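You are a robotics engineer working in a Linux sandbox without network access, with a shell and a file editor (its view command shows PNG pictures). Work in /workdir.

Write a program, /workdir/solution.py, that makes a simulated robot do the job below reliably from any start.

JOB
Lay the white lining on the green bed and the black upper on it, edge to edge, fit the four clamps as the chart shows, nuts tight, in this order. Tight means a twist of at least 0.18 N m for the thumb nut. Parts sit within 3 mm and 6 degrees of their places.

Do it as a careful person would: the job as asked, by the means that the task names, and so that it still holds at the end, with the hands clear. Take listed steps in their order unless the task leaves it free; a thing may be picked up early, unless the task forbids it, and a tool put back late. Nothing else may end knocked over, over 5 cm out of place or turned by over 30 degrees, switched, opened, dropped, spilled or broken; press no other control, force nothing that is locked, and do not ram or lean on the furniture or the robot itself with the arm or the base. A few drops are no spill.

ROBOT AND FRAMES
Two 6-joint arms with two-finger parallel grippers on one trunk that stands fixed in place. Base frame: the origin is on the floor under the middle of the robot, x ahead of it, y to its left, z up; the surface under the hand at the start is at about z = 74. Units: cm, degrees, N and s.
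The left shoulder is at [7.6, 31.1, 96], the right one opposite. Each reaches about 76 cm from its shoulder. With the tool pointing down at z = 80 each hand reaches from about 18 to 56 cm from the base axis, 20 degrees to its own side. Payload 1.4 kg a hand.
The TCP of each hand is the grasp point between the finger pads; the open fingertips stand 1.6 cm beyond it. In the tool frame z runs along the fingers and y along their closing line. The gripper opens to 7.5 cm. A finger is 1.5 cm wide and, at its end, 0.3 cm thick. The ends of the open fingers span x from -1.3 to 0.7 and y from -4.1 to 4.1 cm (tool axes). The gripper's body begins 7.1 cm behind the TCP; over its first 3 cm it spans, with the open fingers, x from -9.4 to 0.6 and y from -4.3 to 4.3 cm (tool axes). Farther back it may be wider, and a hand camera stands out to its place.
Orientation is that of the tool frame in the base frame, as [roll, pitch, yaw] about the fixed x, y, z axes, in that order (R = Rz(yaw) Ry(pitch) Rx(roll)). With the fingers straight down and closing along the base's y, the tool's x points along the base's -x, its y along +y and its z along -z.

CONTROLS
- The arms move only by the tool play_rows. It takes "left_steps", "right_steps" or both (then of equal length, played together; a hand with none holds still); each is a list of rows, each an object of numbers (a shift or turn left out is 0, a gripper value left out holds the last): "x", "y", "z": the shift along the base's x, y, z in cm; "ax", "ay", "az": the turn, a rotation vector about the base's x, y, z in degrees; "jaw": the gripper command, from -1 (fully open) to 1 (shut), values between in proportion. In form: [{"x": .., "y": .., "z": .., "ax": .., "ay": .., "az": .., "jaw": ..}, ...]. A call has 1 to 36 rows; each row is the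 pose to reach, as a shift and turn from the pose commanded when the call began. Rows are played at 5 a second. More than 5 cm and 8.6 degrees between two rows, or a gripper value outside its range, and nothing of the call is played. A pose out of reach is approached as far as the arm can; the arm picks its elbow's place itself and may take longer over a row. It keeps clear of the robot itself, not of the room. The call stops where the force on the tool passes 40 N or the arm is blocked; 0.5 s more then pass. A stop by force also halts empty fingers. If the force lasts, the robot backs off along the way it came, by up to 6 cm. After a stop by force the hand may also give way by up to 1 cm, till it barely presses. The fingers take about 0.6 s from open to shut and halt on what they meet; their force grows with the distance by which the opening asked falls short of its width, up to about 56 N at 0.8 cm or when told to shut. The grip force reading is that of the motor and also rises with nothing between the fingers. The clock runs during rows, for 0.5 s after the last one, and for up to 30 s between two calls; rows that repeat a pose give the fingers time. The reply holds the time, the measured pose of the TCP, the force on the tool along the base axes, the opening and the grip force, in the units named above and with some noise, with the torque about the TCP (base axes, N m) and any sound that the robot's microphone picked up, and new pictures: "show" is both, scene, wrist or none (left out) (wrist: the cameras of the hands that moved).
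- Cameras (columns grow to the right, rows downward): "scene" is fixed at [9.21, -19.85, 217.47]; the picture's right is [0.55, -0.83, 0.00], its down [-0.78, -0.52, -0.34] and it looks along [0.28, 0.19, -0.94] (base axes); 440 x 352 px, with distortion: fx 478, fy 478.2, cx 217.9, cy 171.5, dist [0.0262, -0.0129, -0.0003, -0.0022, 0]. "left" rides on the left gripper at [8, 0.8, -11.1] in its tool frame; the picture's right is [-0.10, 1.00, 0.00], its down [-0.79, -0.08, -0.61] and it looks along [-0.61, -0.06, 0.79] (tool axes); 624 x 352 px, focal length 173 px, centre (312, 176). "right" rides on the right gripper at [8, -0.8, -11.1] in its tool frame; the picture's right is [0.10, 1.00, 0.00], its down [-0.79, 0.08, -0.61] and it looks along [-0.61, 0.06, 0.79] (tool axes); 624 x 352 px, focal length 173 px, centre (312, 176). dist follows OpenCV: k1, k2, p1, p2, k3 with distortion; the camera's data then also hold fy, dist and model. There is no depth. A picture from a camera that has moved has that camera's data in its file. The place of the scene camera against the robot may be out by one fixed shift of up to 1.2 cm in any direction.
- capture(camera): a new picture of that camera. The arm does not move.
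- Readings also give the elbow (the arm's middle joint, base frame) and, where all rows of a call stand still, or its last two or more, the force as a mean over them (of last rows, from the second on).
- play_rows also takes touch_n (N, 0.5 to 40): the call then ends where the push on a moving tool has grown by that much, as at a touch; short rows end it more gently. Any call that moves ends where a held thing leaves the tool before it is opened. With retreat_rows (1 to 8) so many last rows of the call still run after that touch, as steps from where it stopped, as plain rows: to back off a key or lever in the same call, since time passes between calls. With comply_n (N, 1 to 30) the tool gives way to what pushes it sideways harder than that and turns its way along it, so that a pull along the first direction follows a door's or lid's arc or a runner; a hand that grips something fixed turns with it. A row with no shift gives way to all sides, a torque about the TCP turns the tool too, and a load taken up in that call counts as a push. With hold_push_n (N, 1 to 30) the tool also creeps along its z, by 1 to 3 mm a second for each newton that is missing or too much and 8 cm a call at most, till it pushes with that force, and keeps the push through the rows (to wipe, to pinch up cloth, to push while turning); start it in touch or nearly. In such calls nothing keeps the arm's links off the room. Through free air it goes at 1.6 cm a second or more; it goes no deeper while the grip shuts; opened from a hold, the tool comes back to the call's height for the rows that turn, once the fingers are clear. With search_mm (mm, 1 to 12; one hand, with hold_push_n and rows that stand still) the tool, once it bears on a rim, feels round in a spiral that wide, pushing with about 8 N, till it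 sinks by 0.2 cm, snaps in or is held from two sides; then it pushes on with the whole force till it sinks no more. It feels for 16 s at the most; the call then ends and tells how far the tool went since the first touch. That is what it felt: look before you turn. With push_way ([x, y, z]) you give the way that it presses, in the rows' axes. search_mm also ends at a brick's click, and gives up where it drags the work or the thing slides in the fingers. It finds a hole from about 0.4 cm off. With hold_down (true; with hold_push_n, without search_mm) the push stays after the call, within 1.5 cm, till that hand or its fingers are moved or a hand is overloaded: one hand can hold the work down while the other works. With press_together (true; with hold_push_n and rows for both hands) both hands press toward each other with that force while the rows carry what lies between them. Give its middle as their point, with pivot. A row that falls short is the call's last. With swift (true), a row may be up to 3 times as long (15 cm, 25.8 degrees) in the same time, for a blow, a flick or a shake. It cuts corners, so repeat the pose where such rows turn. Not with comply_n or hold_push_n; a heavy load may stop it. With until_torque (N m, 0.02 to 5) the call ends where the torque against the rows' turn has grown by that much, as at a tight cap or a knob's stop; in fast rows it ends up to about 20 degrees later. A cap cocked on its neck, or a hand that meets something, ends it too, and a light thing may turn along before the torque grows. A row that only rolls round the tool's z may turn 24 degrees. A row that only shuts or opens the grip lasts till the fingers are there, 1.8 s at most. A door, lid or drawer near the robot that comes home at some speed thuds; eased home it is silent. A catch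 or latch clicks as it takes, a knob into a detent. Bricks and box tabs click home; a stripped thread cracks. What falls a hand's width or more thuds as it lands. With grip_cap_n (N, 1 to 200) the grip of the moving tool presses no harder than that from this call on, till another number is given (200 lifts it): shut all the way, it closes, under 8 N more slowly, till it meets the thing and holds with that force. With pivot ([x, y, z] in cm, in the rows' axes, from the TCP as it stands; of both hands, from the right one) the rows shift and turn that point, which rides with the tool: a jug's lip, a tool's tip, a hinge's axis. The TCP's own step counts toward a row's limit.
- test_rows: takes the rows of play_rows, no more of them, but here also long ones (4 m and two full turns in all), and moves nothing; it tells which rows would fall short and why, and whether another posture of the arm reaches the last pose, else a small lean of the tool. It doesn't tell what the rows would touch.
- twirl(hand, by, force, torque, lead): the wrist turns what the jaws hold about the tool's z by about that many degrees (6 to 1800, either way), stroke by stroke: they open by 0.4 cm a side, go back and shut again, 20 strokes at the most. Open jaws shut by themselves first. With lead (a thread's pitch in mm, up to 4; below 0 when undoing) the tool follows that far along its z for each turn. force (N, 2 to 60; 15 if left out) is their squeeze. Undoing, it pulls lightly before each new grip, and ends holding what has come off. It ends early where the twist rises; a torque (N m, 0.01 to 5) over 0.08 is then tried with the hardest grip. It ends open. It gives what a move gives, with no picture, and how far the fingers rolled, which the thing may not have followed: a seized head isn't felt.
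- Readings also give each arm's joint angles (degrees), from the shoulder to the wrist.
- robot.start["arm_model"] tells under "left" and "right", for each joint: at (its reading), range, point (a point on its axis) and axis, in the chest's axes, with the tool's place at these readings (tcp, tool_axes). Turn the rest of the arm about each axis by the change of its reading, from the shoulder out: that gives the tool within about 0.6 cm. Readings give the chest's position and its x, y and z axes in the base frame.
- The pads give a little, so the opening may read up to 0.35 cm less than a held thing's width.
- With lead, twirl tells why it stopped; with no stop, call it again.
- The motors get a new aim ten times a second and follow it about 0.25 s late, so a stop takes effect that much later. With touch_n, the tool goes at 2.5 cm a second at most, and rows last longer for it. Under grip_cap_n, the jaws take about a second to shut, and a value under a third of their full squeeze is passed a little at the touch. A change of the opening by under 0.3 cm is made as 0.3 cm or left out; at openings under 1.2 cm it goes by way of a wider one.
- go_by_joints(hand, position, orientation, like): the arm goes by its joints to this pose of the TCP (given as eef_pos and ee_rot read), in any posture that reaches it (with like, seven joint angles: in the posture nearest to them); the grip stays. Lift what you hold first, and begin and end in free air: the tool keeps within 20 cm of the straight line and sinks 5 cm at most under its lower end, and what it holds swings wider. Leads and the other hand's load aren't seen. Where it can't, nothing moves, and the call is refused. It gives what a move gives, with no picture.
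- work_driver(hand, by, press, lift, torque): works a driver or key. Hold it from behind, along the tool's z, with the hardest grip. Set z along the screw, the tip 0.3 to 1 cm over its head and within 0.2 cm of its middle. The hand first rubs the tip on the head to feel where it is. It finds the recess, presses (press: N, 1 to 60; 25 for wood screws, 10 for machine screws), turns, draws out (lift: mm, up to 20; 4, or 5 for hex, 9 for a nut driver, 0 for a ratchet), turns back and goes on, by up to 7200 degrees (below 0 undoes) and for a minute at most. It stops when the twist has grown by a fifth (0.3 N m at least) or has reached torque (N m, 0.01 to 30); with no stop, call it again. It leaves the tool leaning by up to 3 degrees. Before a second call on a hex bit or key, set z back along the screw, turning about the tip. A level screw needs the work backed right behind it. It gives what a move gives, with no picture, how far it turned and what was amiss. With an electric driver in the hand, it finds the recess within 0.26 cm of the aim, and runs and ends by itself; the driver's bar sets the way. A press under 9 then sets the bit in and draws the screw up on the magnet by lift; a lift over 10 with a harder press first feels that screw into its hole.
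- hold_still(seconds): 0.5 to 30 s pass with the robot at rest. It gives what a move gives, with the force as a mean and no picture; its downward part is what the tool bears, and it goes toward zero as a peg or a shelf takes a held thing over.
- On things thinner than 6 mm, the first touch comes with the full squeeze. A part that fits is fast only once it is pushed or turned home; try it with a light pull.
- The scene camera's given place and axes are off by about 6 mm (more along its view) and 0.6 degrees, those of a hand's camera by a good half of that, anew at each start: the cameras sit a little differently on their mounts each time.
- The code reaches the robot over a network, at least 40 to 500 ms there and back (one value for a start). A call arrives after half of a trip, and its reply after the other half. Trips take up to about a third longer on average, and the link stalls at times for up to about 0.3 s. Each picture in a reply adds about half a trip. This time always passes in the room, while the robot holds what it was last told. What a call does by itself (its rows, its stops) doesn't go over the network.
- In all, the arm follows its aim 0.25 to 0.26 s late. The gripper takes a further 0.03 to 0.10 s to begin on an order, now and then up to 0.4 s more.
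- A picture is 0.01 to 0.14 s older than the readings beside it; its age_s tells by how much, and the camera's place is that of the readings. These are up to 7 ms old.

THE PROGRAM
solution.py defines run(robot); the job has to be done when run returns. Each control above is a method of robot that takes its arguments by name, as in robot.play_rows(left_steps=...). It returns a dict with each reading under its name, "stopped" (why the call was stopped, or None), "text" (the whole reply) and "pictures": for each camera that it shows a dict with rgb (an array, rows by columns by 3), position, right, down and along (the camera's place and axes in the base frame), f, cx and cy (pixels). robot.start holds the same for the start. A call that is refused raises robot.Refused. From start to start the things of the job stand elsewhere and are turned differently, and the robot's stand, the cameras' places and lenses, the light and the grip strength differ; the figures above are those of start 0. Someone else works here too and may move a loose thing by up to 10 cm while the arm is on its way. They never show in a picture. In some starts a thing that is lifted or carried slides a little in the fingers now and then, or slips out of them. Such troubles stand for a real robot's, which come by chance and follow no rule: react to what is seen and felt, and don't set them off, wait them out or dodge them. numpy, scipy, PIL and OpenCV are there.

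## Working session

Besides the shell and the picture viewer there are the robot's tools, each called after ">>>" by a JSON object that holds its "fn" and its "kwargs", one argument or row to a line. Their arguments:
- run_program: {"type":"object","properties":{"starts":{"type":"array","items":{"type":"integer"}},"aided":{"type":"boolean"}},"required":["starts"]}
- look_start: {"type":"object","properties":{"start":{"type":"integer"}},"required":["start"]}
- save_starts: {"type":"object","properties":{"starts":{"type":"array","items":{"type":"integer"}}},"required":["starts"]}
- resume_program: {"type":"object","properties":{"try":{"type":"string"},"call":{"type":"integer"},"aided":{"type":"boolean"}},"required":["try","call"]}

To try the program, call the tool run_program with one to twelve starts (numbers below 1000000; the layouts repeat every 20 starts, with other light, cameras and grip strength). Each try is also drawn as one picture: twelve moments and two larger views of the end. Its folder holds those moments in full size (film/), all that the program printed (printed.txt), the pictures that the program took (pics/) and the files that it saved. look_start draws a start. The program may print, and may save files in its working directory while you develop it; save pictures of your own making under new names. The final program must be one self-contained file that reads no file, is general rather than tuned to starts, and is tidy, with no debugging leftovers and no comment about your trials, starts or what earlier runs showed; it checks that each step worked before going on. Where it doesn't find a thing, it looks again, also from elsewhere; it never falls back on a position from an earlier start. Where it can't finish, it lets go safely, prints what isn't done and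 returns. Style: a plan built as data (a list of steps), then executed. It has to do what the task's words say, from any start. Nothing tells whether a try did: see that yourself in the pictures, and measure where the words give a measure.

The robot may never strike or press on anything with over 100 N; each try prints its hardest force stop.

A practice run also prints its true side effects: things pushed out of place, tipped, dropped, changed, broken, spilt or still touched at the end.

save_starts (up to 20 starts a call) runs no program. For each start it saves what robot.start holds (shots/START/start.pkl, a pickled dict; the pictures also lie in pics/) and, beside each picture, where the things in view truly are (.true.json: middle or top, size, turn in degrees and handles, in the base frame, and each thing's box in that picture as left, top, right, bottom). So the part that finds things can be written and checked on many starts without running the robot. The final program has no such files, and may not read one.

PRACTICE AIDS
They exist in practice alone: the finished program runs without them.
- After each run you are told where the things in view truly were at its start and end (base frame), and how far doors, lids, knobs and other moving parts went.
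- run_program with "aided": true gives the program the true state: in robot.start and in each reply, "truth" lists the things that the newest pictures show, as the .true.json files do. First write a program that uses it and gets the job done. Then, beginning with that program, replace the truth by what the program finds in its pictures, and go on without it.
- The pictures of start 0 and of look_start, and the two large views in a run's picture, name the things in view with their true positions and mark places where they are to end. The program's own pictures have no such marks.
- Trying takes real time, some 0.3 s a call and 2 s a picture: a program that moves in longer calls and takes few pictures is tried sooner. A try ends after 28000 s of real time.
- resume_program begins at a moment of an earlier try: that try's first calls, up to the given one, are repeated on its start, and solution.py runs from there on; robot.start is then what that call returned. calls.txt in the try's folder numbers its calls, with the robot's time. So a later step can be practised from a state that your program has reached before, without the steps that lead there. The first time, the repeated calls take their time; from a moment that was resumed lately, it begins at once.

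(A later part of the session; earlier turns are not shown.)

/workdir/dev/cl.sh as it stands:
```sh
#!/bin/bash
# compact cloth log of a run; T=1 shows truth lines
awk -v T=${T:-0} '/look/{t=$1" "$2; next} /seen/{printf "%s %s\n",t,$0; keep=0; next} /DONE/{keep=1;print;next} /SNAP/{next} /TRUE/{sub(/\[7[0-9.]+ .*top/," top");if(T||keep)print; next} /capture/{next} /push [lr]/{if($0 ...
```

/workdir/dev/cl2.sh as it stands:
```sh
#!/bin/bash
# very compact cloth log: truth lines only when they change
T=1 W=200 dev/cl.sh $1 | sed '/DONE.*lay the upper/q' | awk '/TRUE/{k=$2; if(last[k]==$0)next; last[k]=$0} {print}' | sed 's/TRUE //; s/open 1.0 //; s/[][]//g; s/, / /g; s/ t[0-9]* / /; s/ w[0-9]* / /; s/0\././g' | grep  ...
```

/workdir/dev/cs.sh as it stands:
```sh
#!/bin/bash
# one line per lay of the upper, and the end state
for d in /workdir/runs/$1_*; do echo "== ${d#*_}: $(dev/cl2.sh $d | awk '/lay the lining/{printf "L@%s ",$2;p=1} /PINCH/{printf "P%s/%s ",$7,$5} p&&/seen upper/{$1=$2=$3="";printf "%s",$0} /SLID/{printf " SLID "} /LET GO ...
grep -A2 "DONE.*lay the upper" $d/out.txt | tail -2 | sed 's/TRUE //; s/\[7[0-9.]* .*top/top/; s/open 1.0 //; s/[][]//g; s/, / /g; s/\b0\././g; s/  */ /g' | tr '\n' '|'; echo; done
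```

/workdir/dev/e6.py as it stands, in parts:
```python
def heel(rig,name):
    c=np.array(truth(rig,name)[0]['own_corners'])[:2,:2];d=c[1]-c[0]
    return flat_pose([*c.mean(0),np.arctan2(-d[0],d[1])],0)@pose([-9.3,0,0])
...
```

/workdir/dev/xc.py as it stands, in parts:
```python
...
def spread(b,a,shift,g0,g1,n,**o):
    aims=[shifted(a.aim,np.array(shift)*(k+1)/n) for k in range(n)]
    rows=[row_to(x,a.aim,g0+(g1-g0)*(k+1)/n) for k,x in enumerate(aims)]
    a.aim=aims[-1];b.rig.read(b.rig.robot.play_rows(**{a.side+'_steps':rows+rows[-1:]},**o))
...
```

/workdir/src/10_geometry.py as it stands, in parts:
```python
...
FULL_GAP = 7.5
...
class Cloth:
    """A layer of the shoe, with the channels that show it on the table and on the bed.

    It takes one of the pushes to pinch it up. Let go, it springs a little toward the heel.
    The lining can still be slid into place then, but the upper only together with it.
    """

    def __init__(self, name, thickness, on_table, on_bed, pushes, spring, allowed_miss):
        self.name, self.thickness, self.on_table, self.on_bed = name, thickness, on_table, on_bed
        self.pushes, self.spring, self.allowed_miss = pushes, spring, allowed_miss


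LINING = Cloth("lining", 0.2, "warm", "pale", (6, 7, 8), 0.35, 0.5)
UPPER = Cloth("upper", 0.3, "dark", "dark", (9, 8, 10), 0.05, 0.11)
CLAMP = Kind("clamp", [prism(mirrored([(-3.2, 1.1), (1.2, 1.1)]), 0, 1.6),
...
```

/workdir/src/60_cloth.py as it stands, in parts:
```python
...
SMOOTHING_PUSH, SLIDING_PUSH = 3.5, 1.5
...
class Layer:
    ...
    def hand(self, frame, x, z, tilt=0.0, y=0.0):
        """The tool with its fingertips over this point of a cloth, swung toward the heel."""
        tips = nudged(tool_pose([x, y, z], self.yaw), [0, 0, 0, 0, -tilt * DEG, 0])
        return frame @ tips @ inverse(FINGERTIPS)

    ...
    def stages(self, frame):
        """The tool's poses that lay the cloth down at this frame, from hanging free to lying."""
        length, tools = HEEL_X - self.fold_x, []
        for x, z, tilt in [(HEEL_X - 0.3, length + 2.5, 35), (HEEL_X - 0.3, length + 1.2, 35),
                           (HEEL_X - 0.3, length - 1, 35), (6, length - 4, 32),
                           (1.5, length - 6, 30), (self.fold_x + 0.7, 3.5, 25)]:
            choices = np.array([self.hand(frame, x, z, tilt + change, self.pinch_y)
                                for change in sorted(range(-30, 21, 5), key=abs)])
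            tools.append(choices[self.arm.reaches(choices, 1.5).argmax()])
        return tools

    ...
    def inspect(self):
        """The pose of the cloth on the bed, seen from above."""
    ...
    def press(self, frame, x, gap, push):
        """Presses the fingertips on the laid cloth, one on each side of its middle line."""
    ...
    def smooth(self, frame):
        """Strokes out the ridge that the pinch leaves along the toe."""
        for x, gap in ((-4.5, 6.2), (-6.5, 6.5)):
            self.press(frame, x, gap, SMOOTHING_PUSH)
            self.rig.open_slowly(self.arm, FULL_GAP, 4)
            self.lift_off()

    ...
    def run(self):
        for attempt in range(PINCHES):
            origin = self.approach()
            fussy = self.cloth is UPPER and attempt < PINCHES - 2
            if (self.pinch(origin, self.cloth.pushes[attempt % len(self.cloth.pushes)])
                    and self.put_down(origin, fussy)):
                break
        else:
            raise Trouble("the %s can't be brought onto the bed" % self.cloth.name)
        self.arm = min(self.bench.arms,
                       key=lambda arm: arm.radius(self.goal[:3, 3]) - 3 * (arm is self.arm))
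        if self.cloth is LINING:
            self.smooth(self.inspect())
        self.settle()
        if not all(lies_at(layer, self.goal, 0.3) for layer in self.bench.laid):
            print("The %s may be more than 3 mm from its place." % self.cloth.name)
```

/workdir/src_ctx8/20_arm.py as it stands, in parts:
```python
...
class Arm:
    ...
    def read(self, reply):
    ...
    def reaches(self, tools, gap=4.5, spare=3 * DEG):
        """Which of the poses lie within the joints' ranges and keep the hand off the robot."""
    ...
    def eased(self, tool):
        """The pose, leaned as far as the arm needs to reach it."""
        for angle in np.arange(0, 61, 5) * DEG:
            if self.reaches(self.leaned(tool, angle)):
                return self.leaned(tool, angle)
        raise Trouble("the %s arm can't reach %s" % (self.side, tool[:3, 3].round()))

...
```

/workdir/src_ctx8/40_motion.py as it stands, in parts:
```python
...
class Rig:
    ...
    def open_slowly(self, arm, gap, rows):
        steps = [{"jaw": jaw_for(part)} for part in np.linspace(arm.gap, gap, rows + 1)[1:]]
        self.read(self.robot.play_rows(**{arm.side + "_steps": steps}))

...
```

>>> {"fn": "run_program", "kwargs": {
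  "starts": [2,4,13,19,0,5],
  "aided": true
}}

```text
start 2: the program ran to its end; ended at 121 s after 41 calls; force stops 0; side effects: junior lining is still touched; picture: runs/060_start2/film.png
truly, at the start (base frame, cm): junior lining middle [40.2, 21.0, 74.1], its own corners [[48.5, 10.1, 74.1], [48.5, 31.9, 74.1], [30.4, 25.8, 74.1], [30.4, 16.2, 74.1]], 100% lying open; junior upper middle [40.2, -42.0, 74.2], its own corners [[48.5, -52.9, 74.2], [48.5, -31.1, 74.2], [30.4, -37.2, 74.2], [30.4, -46.8, 74.2]], 100% lying open; finger clamp middle [59.7, -0.6, 74.8], turned -104.0 degrees; finger clamp middle [53.9, 18.8, 74.8], turned 162.0 degrees; finger clamp middle [74.8, 23.6, 74.8], turned 68.0 degrees; finger clamp middle [58.4, 11.9, 74.8], turned 11.0 degrees; thumb nut middle [69.1, -46.5, 74.7], turned 69.0 degrees; thumb nut middle [55.6, -29.5, 74.7], turned -82.0 degrees; thumb nut middle [54.4, -52.5, 74.7], turned 59.0 degrees; thumb nut middle [59.7, -22.3, 74.7], turned -123.0 degrees
truly, at the end (base frame, cm): junior lining middle [53.0, -9.5, 83.8], its own corners [[52.9, -19.0, 76.0], [52.7, -1.1, 74.9], [48.8, -5.7, 87.8], [50.2, -12.0, 87.4]], 33% lying open; junior upper middle [40.2, -42.0, 74.2], its own corners [[48.5, -52.9, 74.2], [48.5, -31.1, 74.2], [30.4, -37.2, 74.2], [30.4, -46.8, 74.2]], 100% lying open; finger clamp middle [59.7, -0.6, 74.8], turned -104.0 degrees; finger clamp middle [53.9, 18.8, 74.8], turned 162.0 degrees; finger clamp middle [74.8, 23.6, 74.8], turned 68.0 degrees; finger clamp middle [58.4, 11.9, 74.8], turned 11.0 degrees; thumb nut middle [69.1, -46.5, 74.7], turned 69.0 degrees; thumb nut middle [55.6, -29.5, 74.7], turned -82.0 degrees; thumb nut middle [54.4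, -52.5, 74.7], turned 59.0 degrees; thumb nut middle [59.7, -22.3, 74.7], turned -123.0 degrees; chart middle [75.2, -8.7, 87.3], turned -89.0 degrees; left insole middle [39.3, -63.7, 75.2], turned -90.0 degrees; left midsole middle [39.3, -73.5, 74.7], turned -90.0 degrees; side pad middle [54.5, -63.5, 74.4], turned -90.0 degrees; ball pad middle [54.5, -69.0, 74.4], turned -90.0 degrees

start 4: the program ran to its end; ended at 293 s after 120 calls; force stops 0; side effects: none; picture: runs/060_start4/film.png
truly, at the start (base frame, cm): junior lining middle [30.2, 21.0, 74.1], its own corners [[38.5, 10.1, 74.1], [38.5, 31.9, 74.1], [20.4, 25.8, 74.1], [20.4, 16.2, 74.1]], 100% lying open; junior upper middle [30.2, -42.0, 74.2], its own corners [[38.5, -52.9, 74.2], [38.5, -31.1, 74.2], [20.4, -37.2, 74.2], [20.4, -46.8, 74.2]], 100% lying open; finger clamp middle [50.9, 13.8, 74.8], turned -56.0 degrees; finger clamp middle [46.2, 6.6, 74.8], turned -24.0 degrees; finger clamp middle [49.3, -0.3, 74.8], turned 155.0 degrees; finger clamp middle [52.3, 25.5, 74.8], turned -8.0 degrees; thumb nut middle [53.3, -43.4, 74.7], turned -58.0 degrees; thumb nut middle [42.9, -50.1, 74.7], turned 81.0 degrees; thumb nut middle [45.1, -32.4, 74.7], turned -63.0 degrees; thumb nut middle [44.7, -44.1, 74.7], turned 134.0 degrees; chart middle [65.0, -13.7, 87.3], turned -91.0 degrees
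truly, at the end (base frame, cm): junior lining middle [33.6, -10.5, 75.2], its own corners [[41.7, -21.5, 75.2], [41.9, 0.5, 75.2], [23.9, -5.9, 75.2], [23.9, -15.0, 75.2]], 100% lying open; junior upper middle [33.7, -10.5, 75.5], its own corners [[41.9, -21.5, 75.4], [42.0, 0.4, 75.5], [23.9, -5.8, 75.4], [23.9, -15.1, 75.5]], 100% lying open; finger clamp middle [50.9, 13.8, 74.8], turned -56.0 degrees; finger clamp middle [46.2, 6.6, 74.8], turned -24.0 degrees; finger clamp middle [49.3, -0.3, 74.8], turned 155.0 degrees; finger clamp middle [52.3, 25.5, 74.8], turned -8.0 degrees; thumb nut middle [53.3, -43.4, 74.7], turned -58.0 degrees; thumb nut middle [42.9, -50.1, 74.7], turned 81.0 degrees; thumb nut middle [45.1, -32.4, 74.7], turned -63.0 degrees; thumb nut middle [44.7, -44.1, 74.7], turned 134.0 degrees; chart middle [65.0, -13.7, 87.3], turned -91.0 degrees

start 13: the program ran to its end; ended at 322 s after 177 calls; force stops 0; side effects: none; picture: runs/060_start13/film.png
truly, at the start (base frame, cm): junior lining middle [35.2, 31.0, 74.1], its own corners [[43.5, 20.1, 74.1], [43.5, 41.9, 74.1], [25.4, 35.8, 74.1], [25.4, 26.2, 74.1]], 100% lying open; junior upper middle [35.2, -32.0, 74.2], its own corners [[43.5, -42.9, 74.2], [43.5, -21.1, 74.2], [25.4, -27.2, 74.2], [25.4, -36.8, 74.2]], 100% lying open; finger clamp middle [61.6, 16.7, 74.8], turned -113.0 degrees; finger clamp middle [51.9, 17.1, 74.8], turned -1.0 degrees; finger clamp middle [49.8, 39.9, 74.8], turned -165.0 degrees; finger clamp middle [68.2, 36.2, 74.8], turned -120.0 degrees; thumb nut middle [54.5, -29.5, 74.7], turned -25.0 degrees; thumb nut middle [54.3, -3.7, 74.7], turned 148.0 degrees; thumb nut middle [55.3, -11.4, 74.7], turned 120.0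 degrees; thumb nut middle [45.9, -21.2, 74.7], turned -119.0 degrees; chart middle [71.9, -9.6, 87.3], turned -92.0 degrees
truly, at the end (base frame, cm): junior lining middle [38.6, -0.4, 75.2], its own corners [[46.8, -11.4, 75.2], [46.7, 10.7, 75.2], [28.8, 4.1, 75.2], [28.9, -4.9, 75.2]], 100% lying open; junior upper middle [38.7, -0.5, 75.5], its own corners [[47.0, -11.5, 75.5], [46.8, 10.6, 75.5], [28.9, 4.1, 75.5], [29.0, -5.1, 75.5]], 100% lying open; finger clamp middle [61.6, 16.7, 74.8], turned -113.0 degrees; finger clamp middle [51.9, 17.1, 74.8], turned -1.0 degrees; finger clamp middle [49.8, 39.9, 74.8], turned -165.0 degrees; finger clamp middle [68.2, 36.2, 74.8], turned -120.0 degrees; thumb nut middle [54.5, -29.5, 74.7], turned -25.0 degrees; thumb nut middle [54.3, -3.7, 74.7], turned 148.0 degrees; thumb nut middle [55.3, -11.4, 74.7], turned 120.0 degrees; thumb nut middle [45.9, -21.2, 74.7], turned -119.0 degrees; chart middle [71.9, -9.6, 87.3], turned -92.0 degrees

start 19: the program ran to its end; ended at 290 s after 133 calls; force stops 0; side effects: none; picture: runs/060_start19/film.png
truly, at the start (base frame, cm): junior lining middle [30.2, 36.0, 74.1], its own corners [[38.5, 25.1, 74.1], [38.5, 46.9, 74.1], [20.4, 40.8, 74.1], [20.4, 31.2, 74.1]], 100% lying open; junior upper middle [30.2, -27.0, 74.2], its own corners [[38.5, -37.9, 74.2], [38.5, -16.1, 74.2], [20.4, -22.2, 74.2], [20.4, -31.8, 74.2]], 100% lying open; finger clamp middle [43.6, 27.4, 74.8], turned -140.0 degrees; finger clamp middle [66.9, 32.5, 74.8], turned 85.0 degrees; finger clamp middle [53.2, 32.0, 74.8], turned 73.0 degrees; finger clamp middle [49.8, 16.8, 74.8], turned -129.0 degrees; thumb nut middle [53.4, -37.0, 74.7], turned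 -170.0 degrees; thumb nut middle [50.0, -4.0, 74.7], turned -149.0 degrees; thumb nut middle [43.2, -23.2, 74.7], turned 151.0 degrees; thumb nut middle [49.3, -18.6, 74.7], turned -90.0 degrees; left insole middle [29.3, -48.7, 75.2], turned -90.0 degrees; chart middle [66.0, 1.7, 87.3], turned -85.0 degrees; insole rest middle [29.3, -48.7, 74.5], turned -90.0 degrees; side pad middle [44.5, -48.5, 74.4], turned -90.0 degrees
truly, at the end (base frame, cm): junior lining middle [33.6, 4.6, 75.2], its own corners [[41.8, -6.4, 75.2], [41.9, 15.6, 75.2], [23.9, 9.2, 75.2], [23.9, 0.1, 75.2]], 100% lying open; junior upper middle [33.7, 4.7, 75.5], its own corners [[41.6, -6.6, 75.4], [42.1, 15.5, 75.5], [24.1, 9.5, 75.4], [23.8, 0.5, 75.9]], 100% lying open; finger clamp middle [43.6, 27.4, 74.8], turned -140.0 degrees; finger clamp middle [66.9, 32.5, 74.8], turned 85.0 degrees; finger clamp middle [53.2, 32.0, 74.8], turned 73.0 degrees; finger clamp middle [49.8, 16.8, 74.8], turned -129.0 degrees; thumb nut middle [53.4, -37.0, 74.7], turned -170.0 degrees; thumb nut middle [50.0, -4.0, 74.7], turned -149.0 degrees; thumb nut middle [43.2, -23.2, 74.7], turned 151.0 degrees; thumb nut middle [49.3, -18.6, 74.7], turned -90.0 degrees; left insole middle [29.3, -48.7, 75.2], turned -90.0 degrees; insole rest middle [29.3, -48.7, 74.5], turned -90.0 degrees; left midsole middle [29.3, -58.5, 74.7], turned -90.0 degrees; side pad middle [44.5, -48.5, 74.4], turned -90.0 degrees; ball pad middle [44.5, -54.0, 74.4], turned -90.0 degrees; heel cushion middle [44.5, -60.0, 74.4], turned -90.0 degrees

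start 0: the program ran to its end; ended at 306 s after 177 calls; force stops 0; side effects: none; picture: runs/060_start0/film.png
truly, at the start (base frame, cm): junior lining middle [40.2, 31.0, 74.1], its own corners [[48.5, 20.1, 74.1], [48.5, 41.9, 74.1], [30.4, 35.8, 74.1], [30.4, 26.2, 74.1]], 100% lying open; junior upper middle [40.2, -32.0, 74.2], its own corners [[48.5, -42.9, 74.2], [48.5, -21.1, 74.2], [30.4, -27.2, 74.2], [30.4, -36.8, 74.2]], 100% lying open; finger clamp middle [55.5, 37.9, 74.8], turned -83.0 degrees; finger clamp middle [68.3, 33.4, 74.8], turned -142.0 degrees; finger clamp middle [62.4, 7.2, 74.8], turned 144.0 degrees; finger clamp middle [54.7, 21.6, 74.8], turned -54.0 degrees; thumb nut middle [55.5, -23.7, 74.7], turned -59.0 degrees; thumb nut middle [59.7, -44.7, 74.7], turned -146.0 degrees; thumb nut middle [64.9, -9.4, 74.7], turned -104.0 degrees; thumb nut middle [52.1, -35.3, 74.7], turned 144.0 degrees
truly, at the end (base frame, cm): junior lining middle [43.6, -0.4, 75.2], its own corners [[51.9, -11.3, 75.2], [51.8, 10.6, 75.2], [33.9, 4.2, 75.2], [34.0, -4.9, 75.3]], 100% lying open; junior upper middle [43.6, -0.6, 75.5], its own corners [[52.0, -11.4, 75.5], [51.6, 10.6, 75.5], [33.9, 3.9, 75.5], [33.9, -5.3, 75.7]], 100% lying open; finger clamp middle [55.5, 37.9, 74.8], turned -83.0 degrees; finger clamp middle [68.3, 33.4, 74.8], turned -142.0 degrees; finger clamp middle [62.4, 7.2, 74.8], turned 144.0 degrees; finger clamp middle [54.7, 21.6, 74.8], turned -54.0 degrees; thumb nut middle [55.5, -23.7, 74.7], turned -59.0 degrees; thumb nut middle [59.7, -44.7, 74.7], turned -146.0 degrees; thumb nut middle [64.9, -9.4, 74.7], turned -104.0 degrees; thumb nut middle [52.1, -35.3, 74.7], turned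 144.0 degrees; chart middle [78.1, 4.1, 87.3], turned -90.0 degrees

start 5: the program ran to its end; ended at 259 s after 101 calls; force stops 0; side effects: none; picture: runs/060_start5/film.png
truly, at the start (base frame, cm): junior lining middle [30.2, 31.0, 74.1], its own corners [[38.5, 20.1, 74.1], [38.5, 41.9, 74.1], [20.4, 35.8, 74.1], [20.4, 26.2, 74.1]], 100% lying open; junior upper middle [30.2, -32.0, 74.2], its own corners [[38.5, -42.9, 74.2], [38.5, -21.1, 74.2], [20.4, -27.2, 74.2], [20.4, -36.8, 74.2]], 100% lying open; finger clamp middle [47.4, 28.2, 74.8], turned -158.0 degrees; finger clamp middle [60.1, 33.9, 74.8], turned -39.0 degrees; finger clamp middle [50.2, 11.6, 74.8], turned 162.0 degrees; finger clamp middle [51.6, 35.3, 74.8], turned -139.0 degrees; thumb nut middle [46.7, -6.4, 74.7], turned 44.0 degrees; thumb nut middle [50.3, -41.6, 74.7], turned -121.0 degrees; thumb nut middle [48.7, -30.0, 74.7], turned -43.0 degrees; thumb nut middle [50.4, -24.4, 74.7], turned 163.0 degrees; chart middle [66.7, -1.3, 87.3], turned -86.0 degrees
truly, at the end (base frame, cm): junior lining middle [33.7, -0.5, 75.2], its own corners [[41.9, -11.3, 75.2], [42.2, 10.2, 75.2], [24.1, 4.3, 75.2], [23.9, -5.0, 75.2]], 100% lying open; junior upper middle [33.7, -0.6, 75.5], its own corners [[41.9, -11.7, 75.5], [41.8, 10.5, 75.5], [23.9, 3.9, 75.5], [24.0, -5.1, 75.6]], 100% lying open; finger clamp middle [47.4, 28.2, 74.8], turned -158.0 degrees; finger clamp middle [60.1, 33.9, 74.8], turned -39.0 degrees; finger clamp middle [50.2, 11.6, 74.8], turned 162.0 degrees; finger clamp middle [51.6, 35.3, 74.8], turned -139.0 degrees; thumb nut middle [46.7, -6.4, 74.7], turned 44.0 degrees; thumb nut middle [50.3, -41.6, 74.7], turned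 -121.0 degrees; thumb nut middle [48.7, -30.0, 74.7], turned -43.0 degrees; thumb nut middle [50.4, -24.4, 74.7], turned 163.0 degrees; chart middle [66.7, -1.3, 87.3], turned -86.0 degrees
```

```bash
cd /workdir; dev/cs.sh 060
```

```text
== start0: P6/.26 LETGO SLID L@93 P9/.31 (.48 1.35 11.1) s3.6 LETGO P8/.38 (.84 .09 4.0) s.8 (.12 -.05 .7) s1.2 (-.14 -.06 .1) s1.2 LETGO (-.03 -.16 .3) s.4 (.11 -.23 .4) s.4 (.09 -.09 .4) s.4 SLID (-.12 -.08 .4) s.4 (.14 -.11 .4) s.4 (.14 -.13 .5) s.4 (.19 -.10 .4) s.4 (.21 -.10 .4) s.4 (.17 -.13 .6) s.4 SLID (-.05 -.07 .7) s.4 U@177
 lining -.1 .1 -.2 .2 -.0 -.1 .1 .4 top 75.7 c -.1 .1| upper -.0 -.0 -.4 .2 -.0 -.4 -.0 -.0 top 76.3 c -.1 -.1|
== start13: P6/.27 LETGO P7/.27 LETGO SLID SLID SLID L@159 P9/.37 (1.04 .06 -.0) s.4 (-.10 .17 -.0) s.4 LETGO (-.01 -.06 .8) s.4 U@177
 lining -.2 -.0 -.3 .3 -.1 -.2 -.0 .4 top 75.8 c -.1 .1| upper -.0 -.1 -.2 .2 -.0 -.2 .1 .2 top 76.2 c . -.|
== start19: P6/.26 LETGO SLID L@90 P9/.38 (1.02 1.22 11.4) s.8 LETGO P8/.41 (.90 .53 4.3) s.8 (.28 -.24 1.8) s.8 (-.09 .17 1.0) s.8 (-.02 -.02 .2) s.8 LETGO (-.05 .09 -.9) s.4 U@133
 lining -.2 -.0 -.1 .2 -.0 -.1 -.0 .4 top 75.9 c -.1 .1| upper -.4 -.2 .1 .1 .2 .2 -.1 .8 top 76.3 c . .2|
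== start2: P6/.84 P7/.28 raise Trouble("the %s arm can't reach %s" % (arm.side tool:3 3.round())) <run_path>.Trouble: the left arm can't reach 5. -9. 92.

== start4: P6/.27 LETGO SLID L@83 P9/.38 (.95 .35 4.5) s-.0 (.12 .23 .5) s-.0 (-.19 -.17 -.1) s-.0 (-.11 .25 -1.1) s-.0 (-.33 -.03 -.5) s-.0 (.01 -.09 -.3) s.4 (-.15 .22 -.7) s-.0 LETGO (-.01 -.07 .3) s.4 U@120
 lining -.3 -.1 -.1 .1 -.0 -.2 -.0 .3 top 75.7 c -.1 -. | upper -.1 -.1 -.0 -.0 -.0 -.1 -.0 .2 top 76.2 c . -.|
== start5: P6/.27 LETGO SLID L@77 P9/.4 (1.04 -.31 -.7) s.8 (-.01 .12 -1.8) s1.2 (.01 .15 -.2) s1.2 (-.12 .01 -.5) s1.2 LETGO (.11 -.11 .6) s.8 U@101
 lining -.1 .1 .2 -.2 .2 -.0 -.0 .3 top 75.6 c . -.| upper -.1 -.3 -.2 .1 -.0 -.4 .1 .2 top 76.1 c . -.1|
```

```bash
cd /workdir; dev/cl2.sh runs/060_start2 | grep -v "^ lining\|^ *[~^]" | cut -c1-110 | head -22; echo; dev/cl2.sh runs/060_start13 | sed '/lay the lining/q' | awk '/^ lining/{if(n++<4)print;next}{printf "%s; ",$0}' | sed 's/seen lining //g'
```

```text
22 PINCH l gap .84 2.1 6
31 PINCH l gap .28 25.6 7
36 seen lining (.46 -.55 -7.1) s.8
40 seen lining (.03 .11 -3.6) s.8
Traceback (most recent call last):
 File "solution.py" line 2229 in run
 try: experiment(G'bench',st)
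 File "solution.py" line 2301 in experiment
 action(b,*arguments);out('DONE',stamp(),name)
 File "solution.py" line 2123 in lay
 Layer(bench cloth).run()
 File "solution.py" line 1647 in run
 and self.put_down(origin fussy)):
 File "solution.py" line 2268 in g
 r=f(self,*a,**kw);after(self,r,*a,**kw);return r
 File "solution.py" line 1553 in put_down
 self.draw_down(stages)
 File "solution.py" line 1527 in draw_down
 self.rig.go(self.arm *stages:2 hold=2)
 File "solution.py" line 1032 in go
 return self.go_both({arm: goals} **options)
 File "solution.py" line 1023 in go_both

22 PINCH l gap .27 19.6 6; 27 (-.38 .12 8.7) s.8;  lining -.5 1.0 -7.5 -.1 2.5 -1.4 2.6 1.2 top 82.4 open .83 c .1 1.2
31 (-1.13 1.96 4.8) s3.6;  lining -1.4 -.0 -4.0 4.0 3.2 -.7 2.4 1.9 top 81.9 open .93 c .1 1.3
34 NONE ;  lining -1.9 -2.4 -3.6 2.0 4.1 -2.1 2.7 .5 top 81.9 open .9 c  .5 -.6
39 LET GO; 45 PINCH l gap .27 21.9 7; 49 (.49 -.44 -5.7) s.8;  lining -1.2 -1.5 1.4 -1.1 2.8 -.6 3.3 1.9 top 79.7 open .97 c  .9 -.4
52 (-.36 .00 -1.2) s.8; 54 LET GO; 55 (-.27 .17 -2.1) s.8; 67 SMOOTHED; 68 (-.42 -.58 -.6) s.4; 72 (-.35 -.58 -.5) s.4; 76 (-.12 -.26 -.8) s.4; 84 (-.14 .32 -2.0) s.4; 92 (-.05 .08 .4) s.4; 100 (.14 -.17 1.5) s.4; 104 SLID cloth; 105 (.07 -.14 .6) s.4; 109 (.12 -.15 .6) s.4; 112 (.11 -.13 .6) s.4; 114 (.10 -.12 .7) s.4; 120 (.08 -.10 .2) s.4; 125 (-.10 .26 -1.8) s.4; 134 SLID cloth; 135 (-.18 .09 .5) s.4; 140 (-.19 .19 -.2) s.4; 148 (-.16 .21 -.2) s.4; 156 (-.06 .10 -.1) s.4; 158 SLID cloth; 159 (-.12 .08 .2) s.4; DONE 159 lay the lining; 
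```

```bash
cd /workdir && python3 - <<'EOF'
p='src/60_cloth.py';s=open(p).read()
s=s.replace('''            choices = np.array([self.hand(frame, x, z, tilt + change, self.pinch_y)
                                for change in sorted(range(-30, 21, 5), key=abs)])
            tools.append(choices[self.arm.reaches(choices, 1.5).argmax()])
''','''            choices = np.array([self.hand(frame, x, z, less, self.pinch_y)
                                for less in range(tilt, 0, -5)])
            tools.append(self.arm.eased(choices[self.arm.reaches(choices).argmax()]))
''')
s=s.replace('''        for x, gap in ((-4.5, 6.2), (-6.5, 6.5)):
            self.press(frame, x, gap, SMOOTHING_PUSH)
            self.rig.open_slowly(self.arm, FULL_GAP, 4)
''','''        for x, gap, spread in self.cloth.strokes:
            self.press(frame, x, gap, SMOOTHING_PUSH)
            self.rig.open_slowly(self.arm, gap + spread, 4)
''')
s=s.replace('''        if self.cloth is LINING:
            self.smooth(self.inspect())
''','''        self.smooth(self.inspect())
''')
open(p,'w').write(s)
p='src/10_geometry.py';s=open(p).read()
s=s.replace('''    It takes one of the pushes to pinch it up. Let go, it springs a little toward the heel.
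    The lining can still be slid into place then, but the upper only together with it.
''','''    It takes one of the pushes to pinch it up. Let go, it springs a little toward the heel.
    The lining can still be slid into place then, but the upper only together with it.
    Each stroke that smooths it is given by its x, the fingers' gap and how far they spread.
''')
s=s.replace('''on_bed, pushes, spring, allowed_miss):''','''on_bed, pushes, spring, allowed_miss, strokes):''')
s=s.replace('''self.allowed_miss = pushes, spring, allowed_miss
''','''self.allowed_miss = pushes, spring, allowed_miss
        self.strokes = strokes
''')
s=s.replace('''(6, 7, 8), 0.35, 0.5)''','''(6, 7, 8), 0.35, 0.5,
               [(-4.5, 6.2, 1.3), (-6.5, 6.5, 1.0), (-8.3, 5.5, 1.0)])''').replace('''(9, 8, 10), 0.05, 0.11)''','''(9, 8, 10), 0.05, 0.11, [(-7.5, 6.5, 1.0)])''')
open(p,'w').write(s)
EOF
cat src/70_parts.py; sed -n 1,135p src/75_fitter.py
```

```text
# ---------------------------------------------------------------- ways to move a clamp or a nut

HOVER = 3.5
TURNS = np.array([flat_pose([0, 0, yaw], 0) for yaw in np.arange(0, 360, 15) * DEG])
# Where a part may be set down to be taken anew, in the pallet's frame.
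REST_PLACES = [(x, side * y) for side in (1, -1)
               for x, y in ((-3.3, 12.2), (-6, 21.5), (5, 22), (-3, 29), (6, 31))]
SHORTEST_STROKE, LONGEST_STROKE = 60 * DEG, 210 * DEG
RELAY_COST = 8.0


class Grasp:
    """The tool's pose in a part's frame, with the fingertips on the floor beside the part.

    With a skew, the hand comes in turned by that much and the part swings round as it shuts.
    Only an exact grasp is good for setting the part on its stud.
    """

    def __init__(self, width, yaw, pitch, x=0.0, skew=0, exact=False):
        tool = tool_pose([0, 0, 0], yaw * DEG, pitch * DEG) @ pose([0, 0, -0.85])
        tool = shifted(tool, -UP * (apply(tool, FINGER)[:, 2].min() + 0.07))
        self.tool, self.before = (flat_pose([x, 0, angle], 0) @ tool for angle in (0, skew * DEG))
        self.width, self.exact = width, exact
        self.gap = min(width + 2.3 + abs(skew) / 15, FULL_GAP)
        self.cost = ((pitch / 28) ** 2 + max(pitch - 48, 0) / 2 + (skew / 25) ** 2
                     + 2 * (width > 5))


PITCHES = (-20, -10, 0, 8, 15, 22, 30, 37, 44, 50, 55)
GRASPS = {
    NUT: [Grasp(NUT.width, 0, pitch, exact=0 <= pitch <= 15) for pitch in PITCHES],
    CLAMP: [Grasp(CLAMP.width, yaw, pitch, -0.8, skew, exact=pitch <= 30 and not skew)
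            for yaw in (0, 180) for pitch in PITCHES for skew in (0, -15, 15, -30, 30)
            if pitch >= 30 or not skew]
    + [Grasp(6.2, yaw, pitch, -0.1) for yaw in (-90, 90) for pitch in PITCHES]
    + [Grasp(6.35, yaw, pitch, -0.1) for yaw in (-107, -73, 73, 107) for pitch in PITCHES[-3:]],
}


class Move:
    """A part, the arm and the grasp to take it with, and where it rests if not on its stud."""

    def __init__(self, cost, arm, part, frame, grasp, rest):
        self.cost, self.arm, self.part, self.frame = cost, arm, part, frame
        self.grasp, self.rest = grasp, rest


class Planner:
    """Weighs the ways to bring a part to a stud: at once, or set down and taken anew."""

    def __init__(self, bench, kind, index):
        self.bench, self.kind, self.index, self.grasps = bench, kind, index, GRASPS[kind]
        self.hands = np.array([hand_points(grasp.gap) for grasp in self.grasps])
        self.failures = {arm: np.zeros(len(self.grasps)) for arm in bench.arms}

    def note_failure(self, move):
        self.failures[move.arm][self.grasps.index(move.grasp)] += 1

    def costs(self, arm, frames, taking, part=None):
        """What each grasp costs on a part in each of the frames, to take it or to set it down."""
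        tools = frames[:, None] @ [grasp.before if taking else grasp.tool for grasp in self.grasps]
        costs = np.maximum(arm.strain(tools), arm.strain(pose(HOVER * UP) @ tools))
        rows, columns = np.nonzero(np.isfinite(costs))
        room = self.bench.clearance(tools[rows, columns], self.hands[columns], part,
                                    frames[rows, 2, 3])
        costs[rows, columns] += np.where(room > 0.5, 2 * np.maximum(1.5 - room, 0), np.inf)
        return costs + taking * (self.failures[arm] ** 2 + [grasp.cost for grasp in self.grasps])

    def allows(self, arm, grasp, frame, part):
        return np.isfinite(self.costs(arm, frame[None], True, part)[0, self.grasps.index(grasp)])

    def stroke(self, arm, tool):
        """The nut's yaws between which the arm can turn it, greater first, and the strain of it."""
        seat = self.bench.seat(self.index, STUD_TOP_Z)
        yaws = arm.bearing(seat[:3, 3]) + np.arange(110, -111, -5) * DEG
        tools = np.array([flat_pose([*seat[:2, 3], yaw], seat[2, 3]) for yaw in yaws]) @ tool
        strain = arm.strain(tools)
        good = (strain < 0.9) & arm.reaches(pose(2 * UP) @ tools) & arm.reaches(pose(-UP) @ tools)
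        labels = ndimage.label(good)[0]
        run = good & (labels == np.bincount(labels, good).argmax())
        if run.sum() * 5 * DEG <= SHORTEST_STROKE:
            return 0, -SHORTEST_STROKE, np.inf
        return yaws[run][0], max(yaws[run][-1], yaws[run][0] - LONGEST_STROKE), strain[run].mean()

    def seat_costs(self, arm):
        """What it costs with each grasp to set the part on its stud."""
        if self.kind is CLAMP:
            costs = 3 * self.costs(arm, self.bench.seat(self.index, PLATE_Z)[None], False)[0]
        else:
            first, last, strain = np.array([self.stroke(arm, grasp.tool)
                                            for grasp in self.grasps]).T
            costs = 12 * (LONGEST_STROKE / (first - last) - 1 + strain)
        return costs + [grasp.cost if grasp.exact else np.inf for grasp in self.grasps]

    def rests(self):
        """The frames in which a part can rest, and for each arm what each grasp costs there.

        That includes the cost of taking it on from there, by a second rest if need be.
        """
        places = apply(self.bench.pallet, at_height(REST_PLACES, 0))
        frames = np.array([pose([*place[:2], self.bench.floor(place)]) @ TURNS for place in places])
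        frames = frames.reshape(-1, 4, 4)
        room = self.bench.clearance(frames, self.kind.corners, None, frames[:, 2, 3])
        crowding = np.where(room > 0.7, np.maximum(2 - room, 0), np.inf)[:, None]
        arms = self.bench.arms
        taking = {arm: self.costs(arm, frames, True) for arm in arms}
        setting = {arm: self.costs(arm, frames, False) + crowding for arm in arms}
        ahead = seat = {arm: self.seat_costs(arm) for arm in arms}
        for _ in range(2):
            onward = np.min([(taking[arm] + ahead[arm]).min(1) for arm in arms], 0)
            if self.kind is NUT:
                onward = onward.reshape(len(places), -1).min(1).repeat(len(TURNS))
            costs = {arm: RELAY_COST + setting[arm] + onward[:, None] for arm in arms}
            ahead = {arm: np.minimum(seat[arm], costs[arm].min(0)) for arm in arms}
        return frames, costs

    def best_move(self):
        """The cheapest next move of any known part; None if there is none."""
        rests, rest_costs = self.rests()
        moves = []
        for arm in self.bench.arms:
            ahead = np.vstack([self.seat_costs(arm), rest_costs[arm]])
            for part in self.bench.loose:
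                if part.kind is self.kind:
                    frames = part.frame @ (TURNS if self.kind is NUT else TURNS[:1])
                    costs = self.costs(arm, frames, True, part) + ahead.min(0)
                    turned, grasp = np.unravel_index(costs.argmin(), costs.shape)
                    rest = ahead[:, grasp].argmin()
                    far = np.linalg.norm((part.position - self.bench.pallet[:3, 3])[:2]) / 30
                    moves.append(Move(costs.min() + far + 2 * (not part.sure), arm, part,
                                      frames[turned], self.grasps[grasp],
                                      rests[rest - 1] if rest else None))
        return min((move for move in moves if np.isfinite(move.cost)),
                   key=lambda move: move.cost, default=None)

    def best_rest(self, arm, grasp):
        rests, costs = self.rests()
        costs = costs[arm][:, self.grasps.index(grasp)]
        if not np.isfinite(costs.min()):
            raise Trouble("there is no room to set the %s down" % self.kind.name)
        return rests[costs.argmin()]


# ---------------------------------------------------------------- fitting a clamp or a nut

MOVES, SEARCHES, OFFERS, TAPS, STROKES = 24, 6, 6, 8, 45
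FULL_GRIP = 200
RUNNING_GAP, FREE_GAP = NUT.width - 0.55, NUT.width + 1.5
TIGHT = 0.18


def likeliest_spot(misses, reach):
    """Where best to aim beside a stud as it is seen, given the spots that were not in its reach."""
    spots = np.moveaxis(np.mgrid[-0.8:0.81:0.04, -0.8:0.81:0.04], 0, -1)
    chance = (1 + (spots ** 2).sum(-1) / 0.3 ** 2) ** -3
    for miss in misses:
        chance *= 1 - 0.75 * np.exp(-(np.linalg.norm(spots - miss, axis=-1) / reach) ** 4)
    return spots.reshape(-1, 2)[ndimage.gaussian_filter(chance, 3).argmax()]


class Fitter:
    """Takes a clamp or a nut off the table and fits it on one stud."""

    kind = None

    def __init__(self, bench, index):
        self.bench, self.rig, self.index = bench, bench.rig, index
        self.planner = Planner(bench, self.kind, index)
        self.arm = self.grasp = self.held = None
        self.misses = {arm: [] for arm in bench.arms}
        self.drifts = []

    @property
    def holds(self):
        return abs(self.arm.gap - self.grasp.width) < 0.45

    @property
    def frame(self):
        """The frame of the held part, at its foot."""
        return self.arm.tool @ self.held

    @property
    def height(self):
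        return self.frame[2, 3]

    def find_again(self, move):
        """Goes over the part and looks. Its frame for the grasp, or None if it isn't as planned."""
        arm, part, frame = self.arm, move.part, move.frame
        for height in (HOVER,) if part.sure else (10, HOVER):
            tool = frame @ self.grasp.before
            back = unit((arm.points[0] - tool[:3, 3]) * [1, 1, 0]) * (height - HOVER) / 2
            self.bench.travel(arm, arm.eased(shifted(tool, height * UP + back)),
                              gap=self.grasp.gap, show="wrist")
            view = self.bench.look(arm)
            self.bench.notice(view)
            part = next((other for other in self.bench.loose
                         if other.kind is self.kind and other.is_at(frame[:3, 3], 2.5)), None)
            if part is None or not part.sure and height == HOVER:
                self.bench.forget(frame[:3, 3])
                return None
            seen = fit_part(view, self.kind, part.frame, flat_spread(1, 0.2), (6, 4, 3, 2))
            step = difference(seen.frame, frame) * [1, 1, 1, 0, 0, self.kind is CLAMP]
            frame = nudged(frame, step)
            if (abs(step[5]) > 25 * DEG or seen.match < 0.5 and height == HOVER
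                    or not self.planner.allows(arm, self.grasp, frame, part)):
                return None
        self.bench.loose.remove(part)
        return arm.tool @ inverse(view.tool) @ frame

    def see_held(self, view):
        """The held part's pose in the tool frame as the view shows it; None if it is askew."""
        world, view.camera = view.camera, self.grasp.tool @ view.mount
        frame = self.fit_held(view) if self.holds else None
        view.camera = world
        return None if frame is None else inverse(self.grasp.tool) @ frame

    def take(self, move):
        """Picks the part up, fingertips on the floor, so that its height in the hand is known."""
        self.arm, self.grasp = arm, grasp = move.arm, move.grasp
        frame = self.find_again(move)
        if frame is None:
            return False
        tool = frame @ grasp.before
        self.rig.go(arm, shifted(tool, HOVER * UP), shifted(tool, 2.1 * UP), stride=1.5)
        self.rig.trim(arm, shifted(tool, 2.1 * UP), within=0.15, tries=2)
        self.rig.press(arm, tool, 1.5, stride=0.9)
        self.rig.stay(arm, hold=1, gap=0, grip_cap_n=FULL_GRIP,
                      show="wrist" if move.rest is None else "none")
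        if not self.holds:
            self.let_go(grasp.gap)
            self.look_round()
            return False
        self.held = self.see_held(self.rig.view(arm)) if move.rest is None else None
        self.bench.held[arm] = self.kind, inverse(grasp.tool)
        self.rig.go(arm, shifted(frame @ grasp.tool, HOVER * UP), stride=1.5)
        return True

    def let_go(self, gap):
        self.bench.held.pop(self.arm, None)
        self.rig.relax(self.arm, gap=gap)
        tool = self.arm.tool
        self.rig.go(self.arm, shifted(tool, 2 * UP), self.arm.eased(shifted(tool, HOVER * UP)),
                    stride=1.2, show="wrist")

    def look_round(self):
        self.bench.notice(self.bench.look(self.arm))

    def set_down(self, rest):
        tool = rest @ self.grasp.tool
        self.bench.travel(self.arm, shifted(tool, HOVER * UP))
        if self.holds:
            self.rig.press(self.arm, tool, 1.0, stride=0.9)
            self.let_go(self.grasp.gap)
            self.bench.loose.append(Part(self.kind, rest))
            self.look_round()

    def offer(self, yaw):
        """Holds the part just over its stud. Gives its frame on the stud; None if it has slid."""
        arm = self.arm
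        top = flat_pose([*self.bench.seat(self.index, 0)[:2, 3], yaw], STUD_TOP_Z)
        tool = shifted(top, 0.6 * UP) @ inverse(self.held)
        if np.linalg.norm(difference(tool, arm.tool)[:2]) > 2:
            self.bench.travel(arm, shifted(tool, 1.4 * UP))
        else:
            self.rig.go(arm, shifted(arm.tool, (STUD_TOP_Z + 2 - self.height) * UP),
                        shifted(tool, 1.4 * UP), stride=1.2)
        self.rig.go(arm, tool, stride=0.5, hold=2, show="wrist")
        view = self.rig.view(arm)
        held = self.see_held(view)
        if held is None or np.linalg.norm(difference(held, self.held)[:3]) > 0.2:
            return None
        view.hide(apply(held, self.kind.corners), view.mount)
        self.bench.look(arm, view)
        return arm.tool @ inverse(view.tool) @ top

    def tap(self, top, spot):
```

```bash
cd /workdir && sed -n '135,205p' src/75_fitter.py; cat src/90_plan.py; grep -A7 "MOVE" runs/058_start9/out.txt | tail -9 | cut -c1-150 | grep -v "look\|TRUE"; grep -A4 "MOVE" runs/058_start13/out.txt | grep "MOVE\|PRINT" | tail -2 | cut -c1-150
```

```text
    def tap(self, top, spot):
        """Sets the part down at this spot beside the stud's top as seen; gives where it landed."""
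        aim = spot - np.sum(self.drifts, 0) / (len(self.drifts) + 1)
        self.rig.tap(self.arm, shifted(top, [*aim, 0]), self.held)
        landed = difference(self.frame, top)[:2]
        self.drifts.append(landed - aim)
        return landed

    def lower(self, z, force):
        """Lowers the part straight down to this height, and tells whether it got there."""
        self.rig.press(self.arm, shifted(self.arm.tool, (z - self.height) * UP), force, 0.4)
        return self.height < z + 0.3

    def twist(self, axis, angle, stride=7 * DEG, **options):
        """Turns the held part about the upright through this point, aiming for its height."""
        yaws = place_of(self.frame)[2] + np.linspace(0, angle, 2 + int(abs(angle) / stride))[1:]
        tools = [flat_pose([*axis[:2], yaw], axis[2]) @ inverse(self.held) for yaw in yaws]
        return self.rig.go(self.arm, *tools, pressing=True, **options)

    def carry_out(self, move):
        """Makes one move; tells whether the part is on its stud after it."""
        self.drifts = []
        taken = self.take(move)
        if taken and self.held is not None and self.mount():
            return True
        if not taken or move.rest is None:
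            self.planner.note_failure(move)
        if taken and self.holds:
            self.set_down(self.planner.best_rest(self.arm, self.grasp)
                          if move.rest is None else move.rest)
        return False

    def run(self):
        searches = 0
        for _ in range(MOVES):
            move = self.planner.best_move()
            if move is None:
                if searches == SEARCHES:
                    raise Trouble("no %s is in sight and in reach" % self.kind.name)
                self.bench.search(searches)
                searches += 1
                continue
            try:
                if self.carry_out(move):
                    self.bench.fitted.append((self.kind, self.index))
                    return
            except Trouble as trouble:
                print("Trying another way, as %s." % trouble)
                self.planner.note_failure(move)
                if self.arm in self.bench.held and self.holds:
                    self.set_down(move.frame)
            if self.bench.held.pop(self.arm, None):
                print("A %s has slipped out of the fingers." % self.kind.name)
                self.bench.search(1)
        raise Trouble("the %s doesn't go on its stud" % self.kind.name)


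class ClampFitter(Fitter):
    """Sets a clamp over its stud and its pin, down onto the plate."""

    kind = CLAMP

    def fit_held(self, view):
        spread = np.array([0.7, 0.1, 0.01, 0, 0, 2 * DEG])
        part = max((fit_part(view, CLAMP, pose([x, 0, 0]), spread, (6, 4, 3, 2, 2))
                    for x in (0, -0.5, 0.5)), key=lambda part: part.match)
        return part.frame if part.match > 0.55 else None

    def find_stud(self, top):
        """Taps round the stud's top till the clamp sinks over it."""
        for _ in range(TAPS):


# ---------------------------------------------------------------- the plan

SEAT_NAMES = ("toe left", "toe right", "heel left", "heel right")
SEAT_ORDER = (2, 3, 0, 1)


def lay(bench, cloth):
    Layer(bench, cloth).run()


def fit_on_stud(bench, fitter, index):
    fitter(bench, index).run()


PLAN = [
    ("find the pallet", Bench.find_pallet),
    ("find the chart", Bench.find_chart),
    *(("calibrate the %s arm" % side, Bench.calibrate, side) for side in SIDES),
    *(("lay the %s" % cloth.name, lay, cloth) for cloth in (LINING, UPPER)),
    ("find the clamps and nuts", Bench.search, 0),
    *(("fit the %s %s" % (SEAT_NAMES[index], fitter.kind.name), fit_on_stud, fitter, index)
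      for fitter in (ClampFitter, NutFitter) for index in SEAT_ORDER),
    ("take the hands clear", Bench.stand_clear),
]


def run(robot):
    bench = Bench(Rig(robot))
    for number, (name, action, *arguments) in enumerate(PLAN):
        try:
            action(bench, *arguments)
        except (Trouble, robot.Refused) as trouble:
            print("Giving up, as %s." % trouble)
            print("Not done: %s." % "; ".join(step[0] for step in PLAN[number:]))
            bench.stand_clear()
            return
        print("Done: %s." % name)
199 t422 w754 PLAN clamp 1 known [c 36 36 S) c 56 -22 ?) n 9 -19 S) n 17 -12 S) n 18 -18 S) n 27 -33 ?)]
    MOVE l y180p50s15 [36.17 35.75] -> [-6.  21.5] cost 15.4
       found est-true [0.5  0.11 0.01] yaw -0.4 true at [35.8  35.61 74.  ] tilt 0
PRINT Trying another way, as the left arm can't reach [74. 36. 78.].
 File "solution.py", line 1008, in route
    raise Trouble("the %s arm can't reach %s" % (arm.side, tool[:3, 3].round()))
<run_path>.Trouble: the left arm can't reach [74. 36. 78.]

    MOVE l y-0p44s-15 [30.79 37.  ] -> [-6.  21.5] cost 13.3
PRINT Trying another way, as the left arm can't reach [68. 34. 78.].
```

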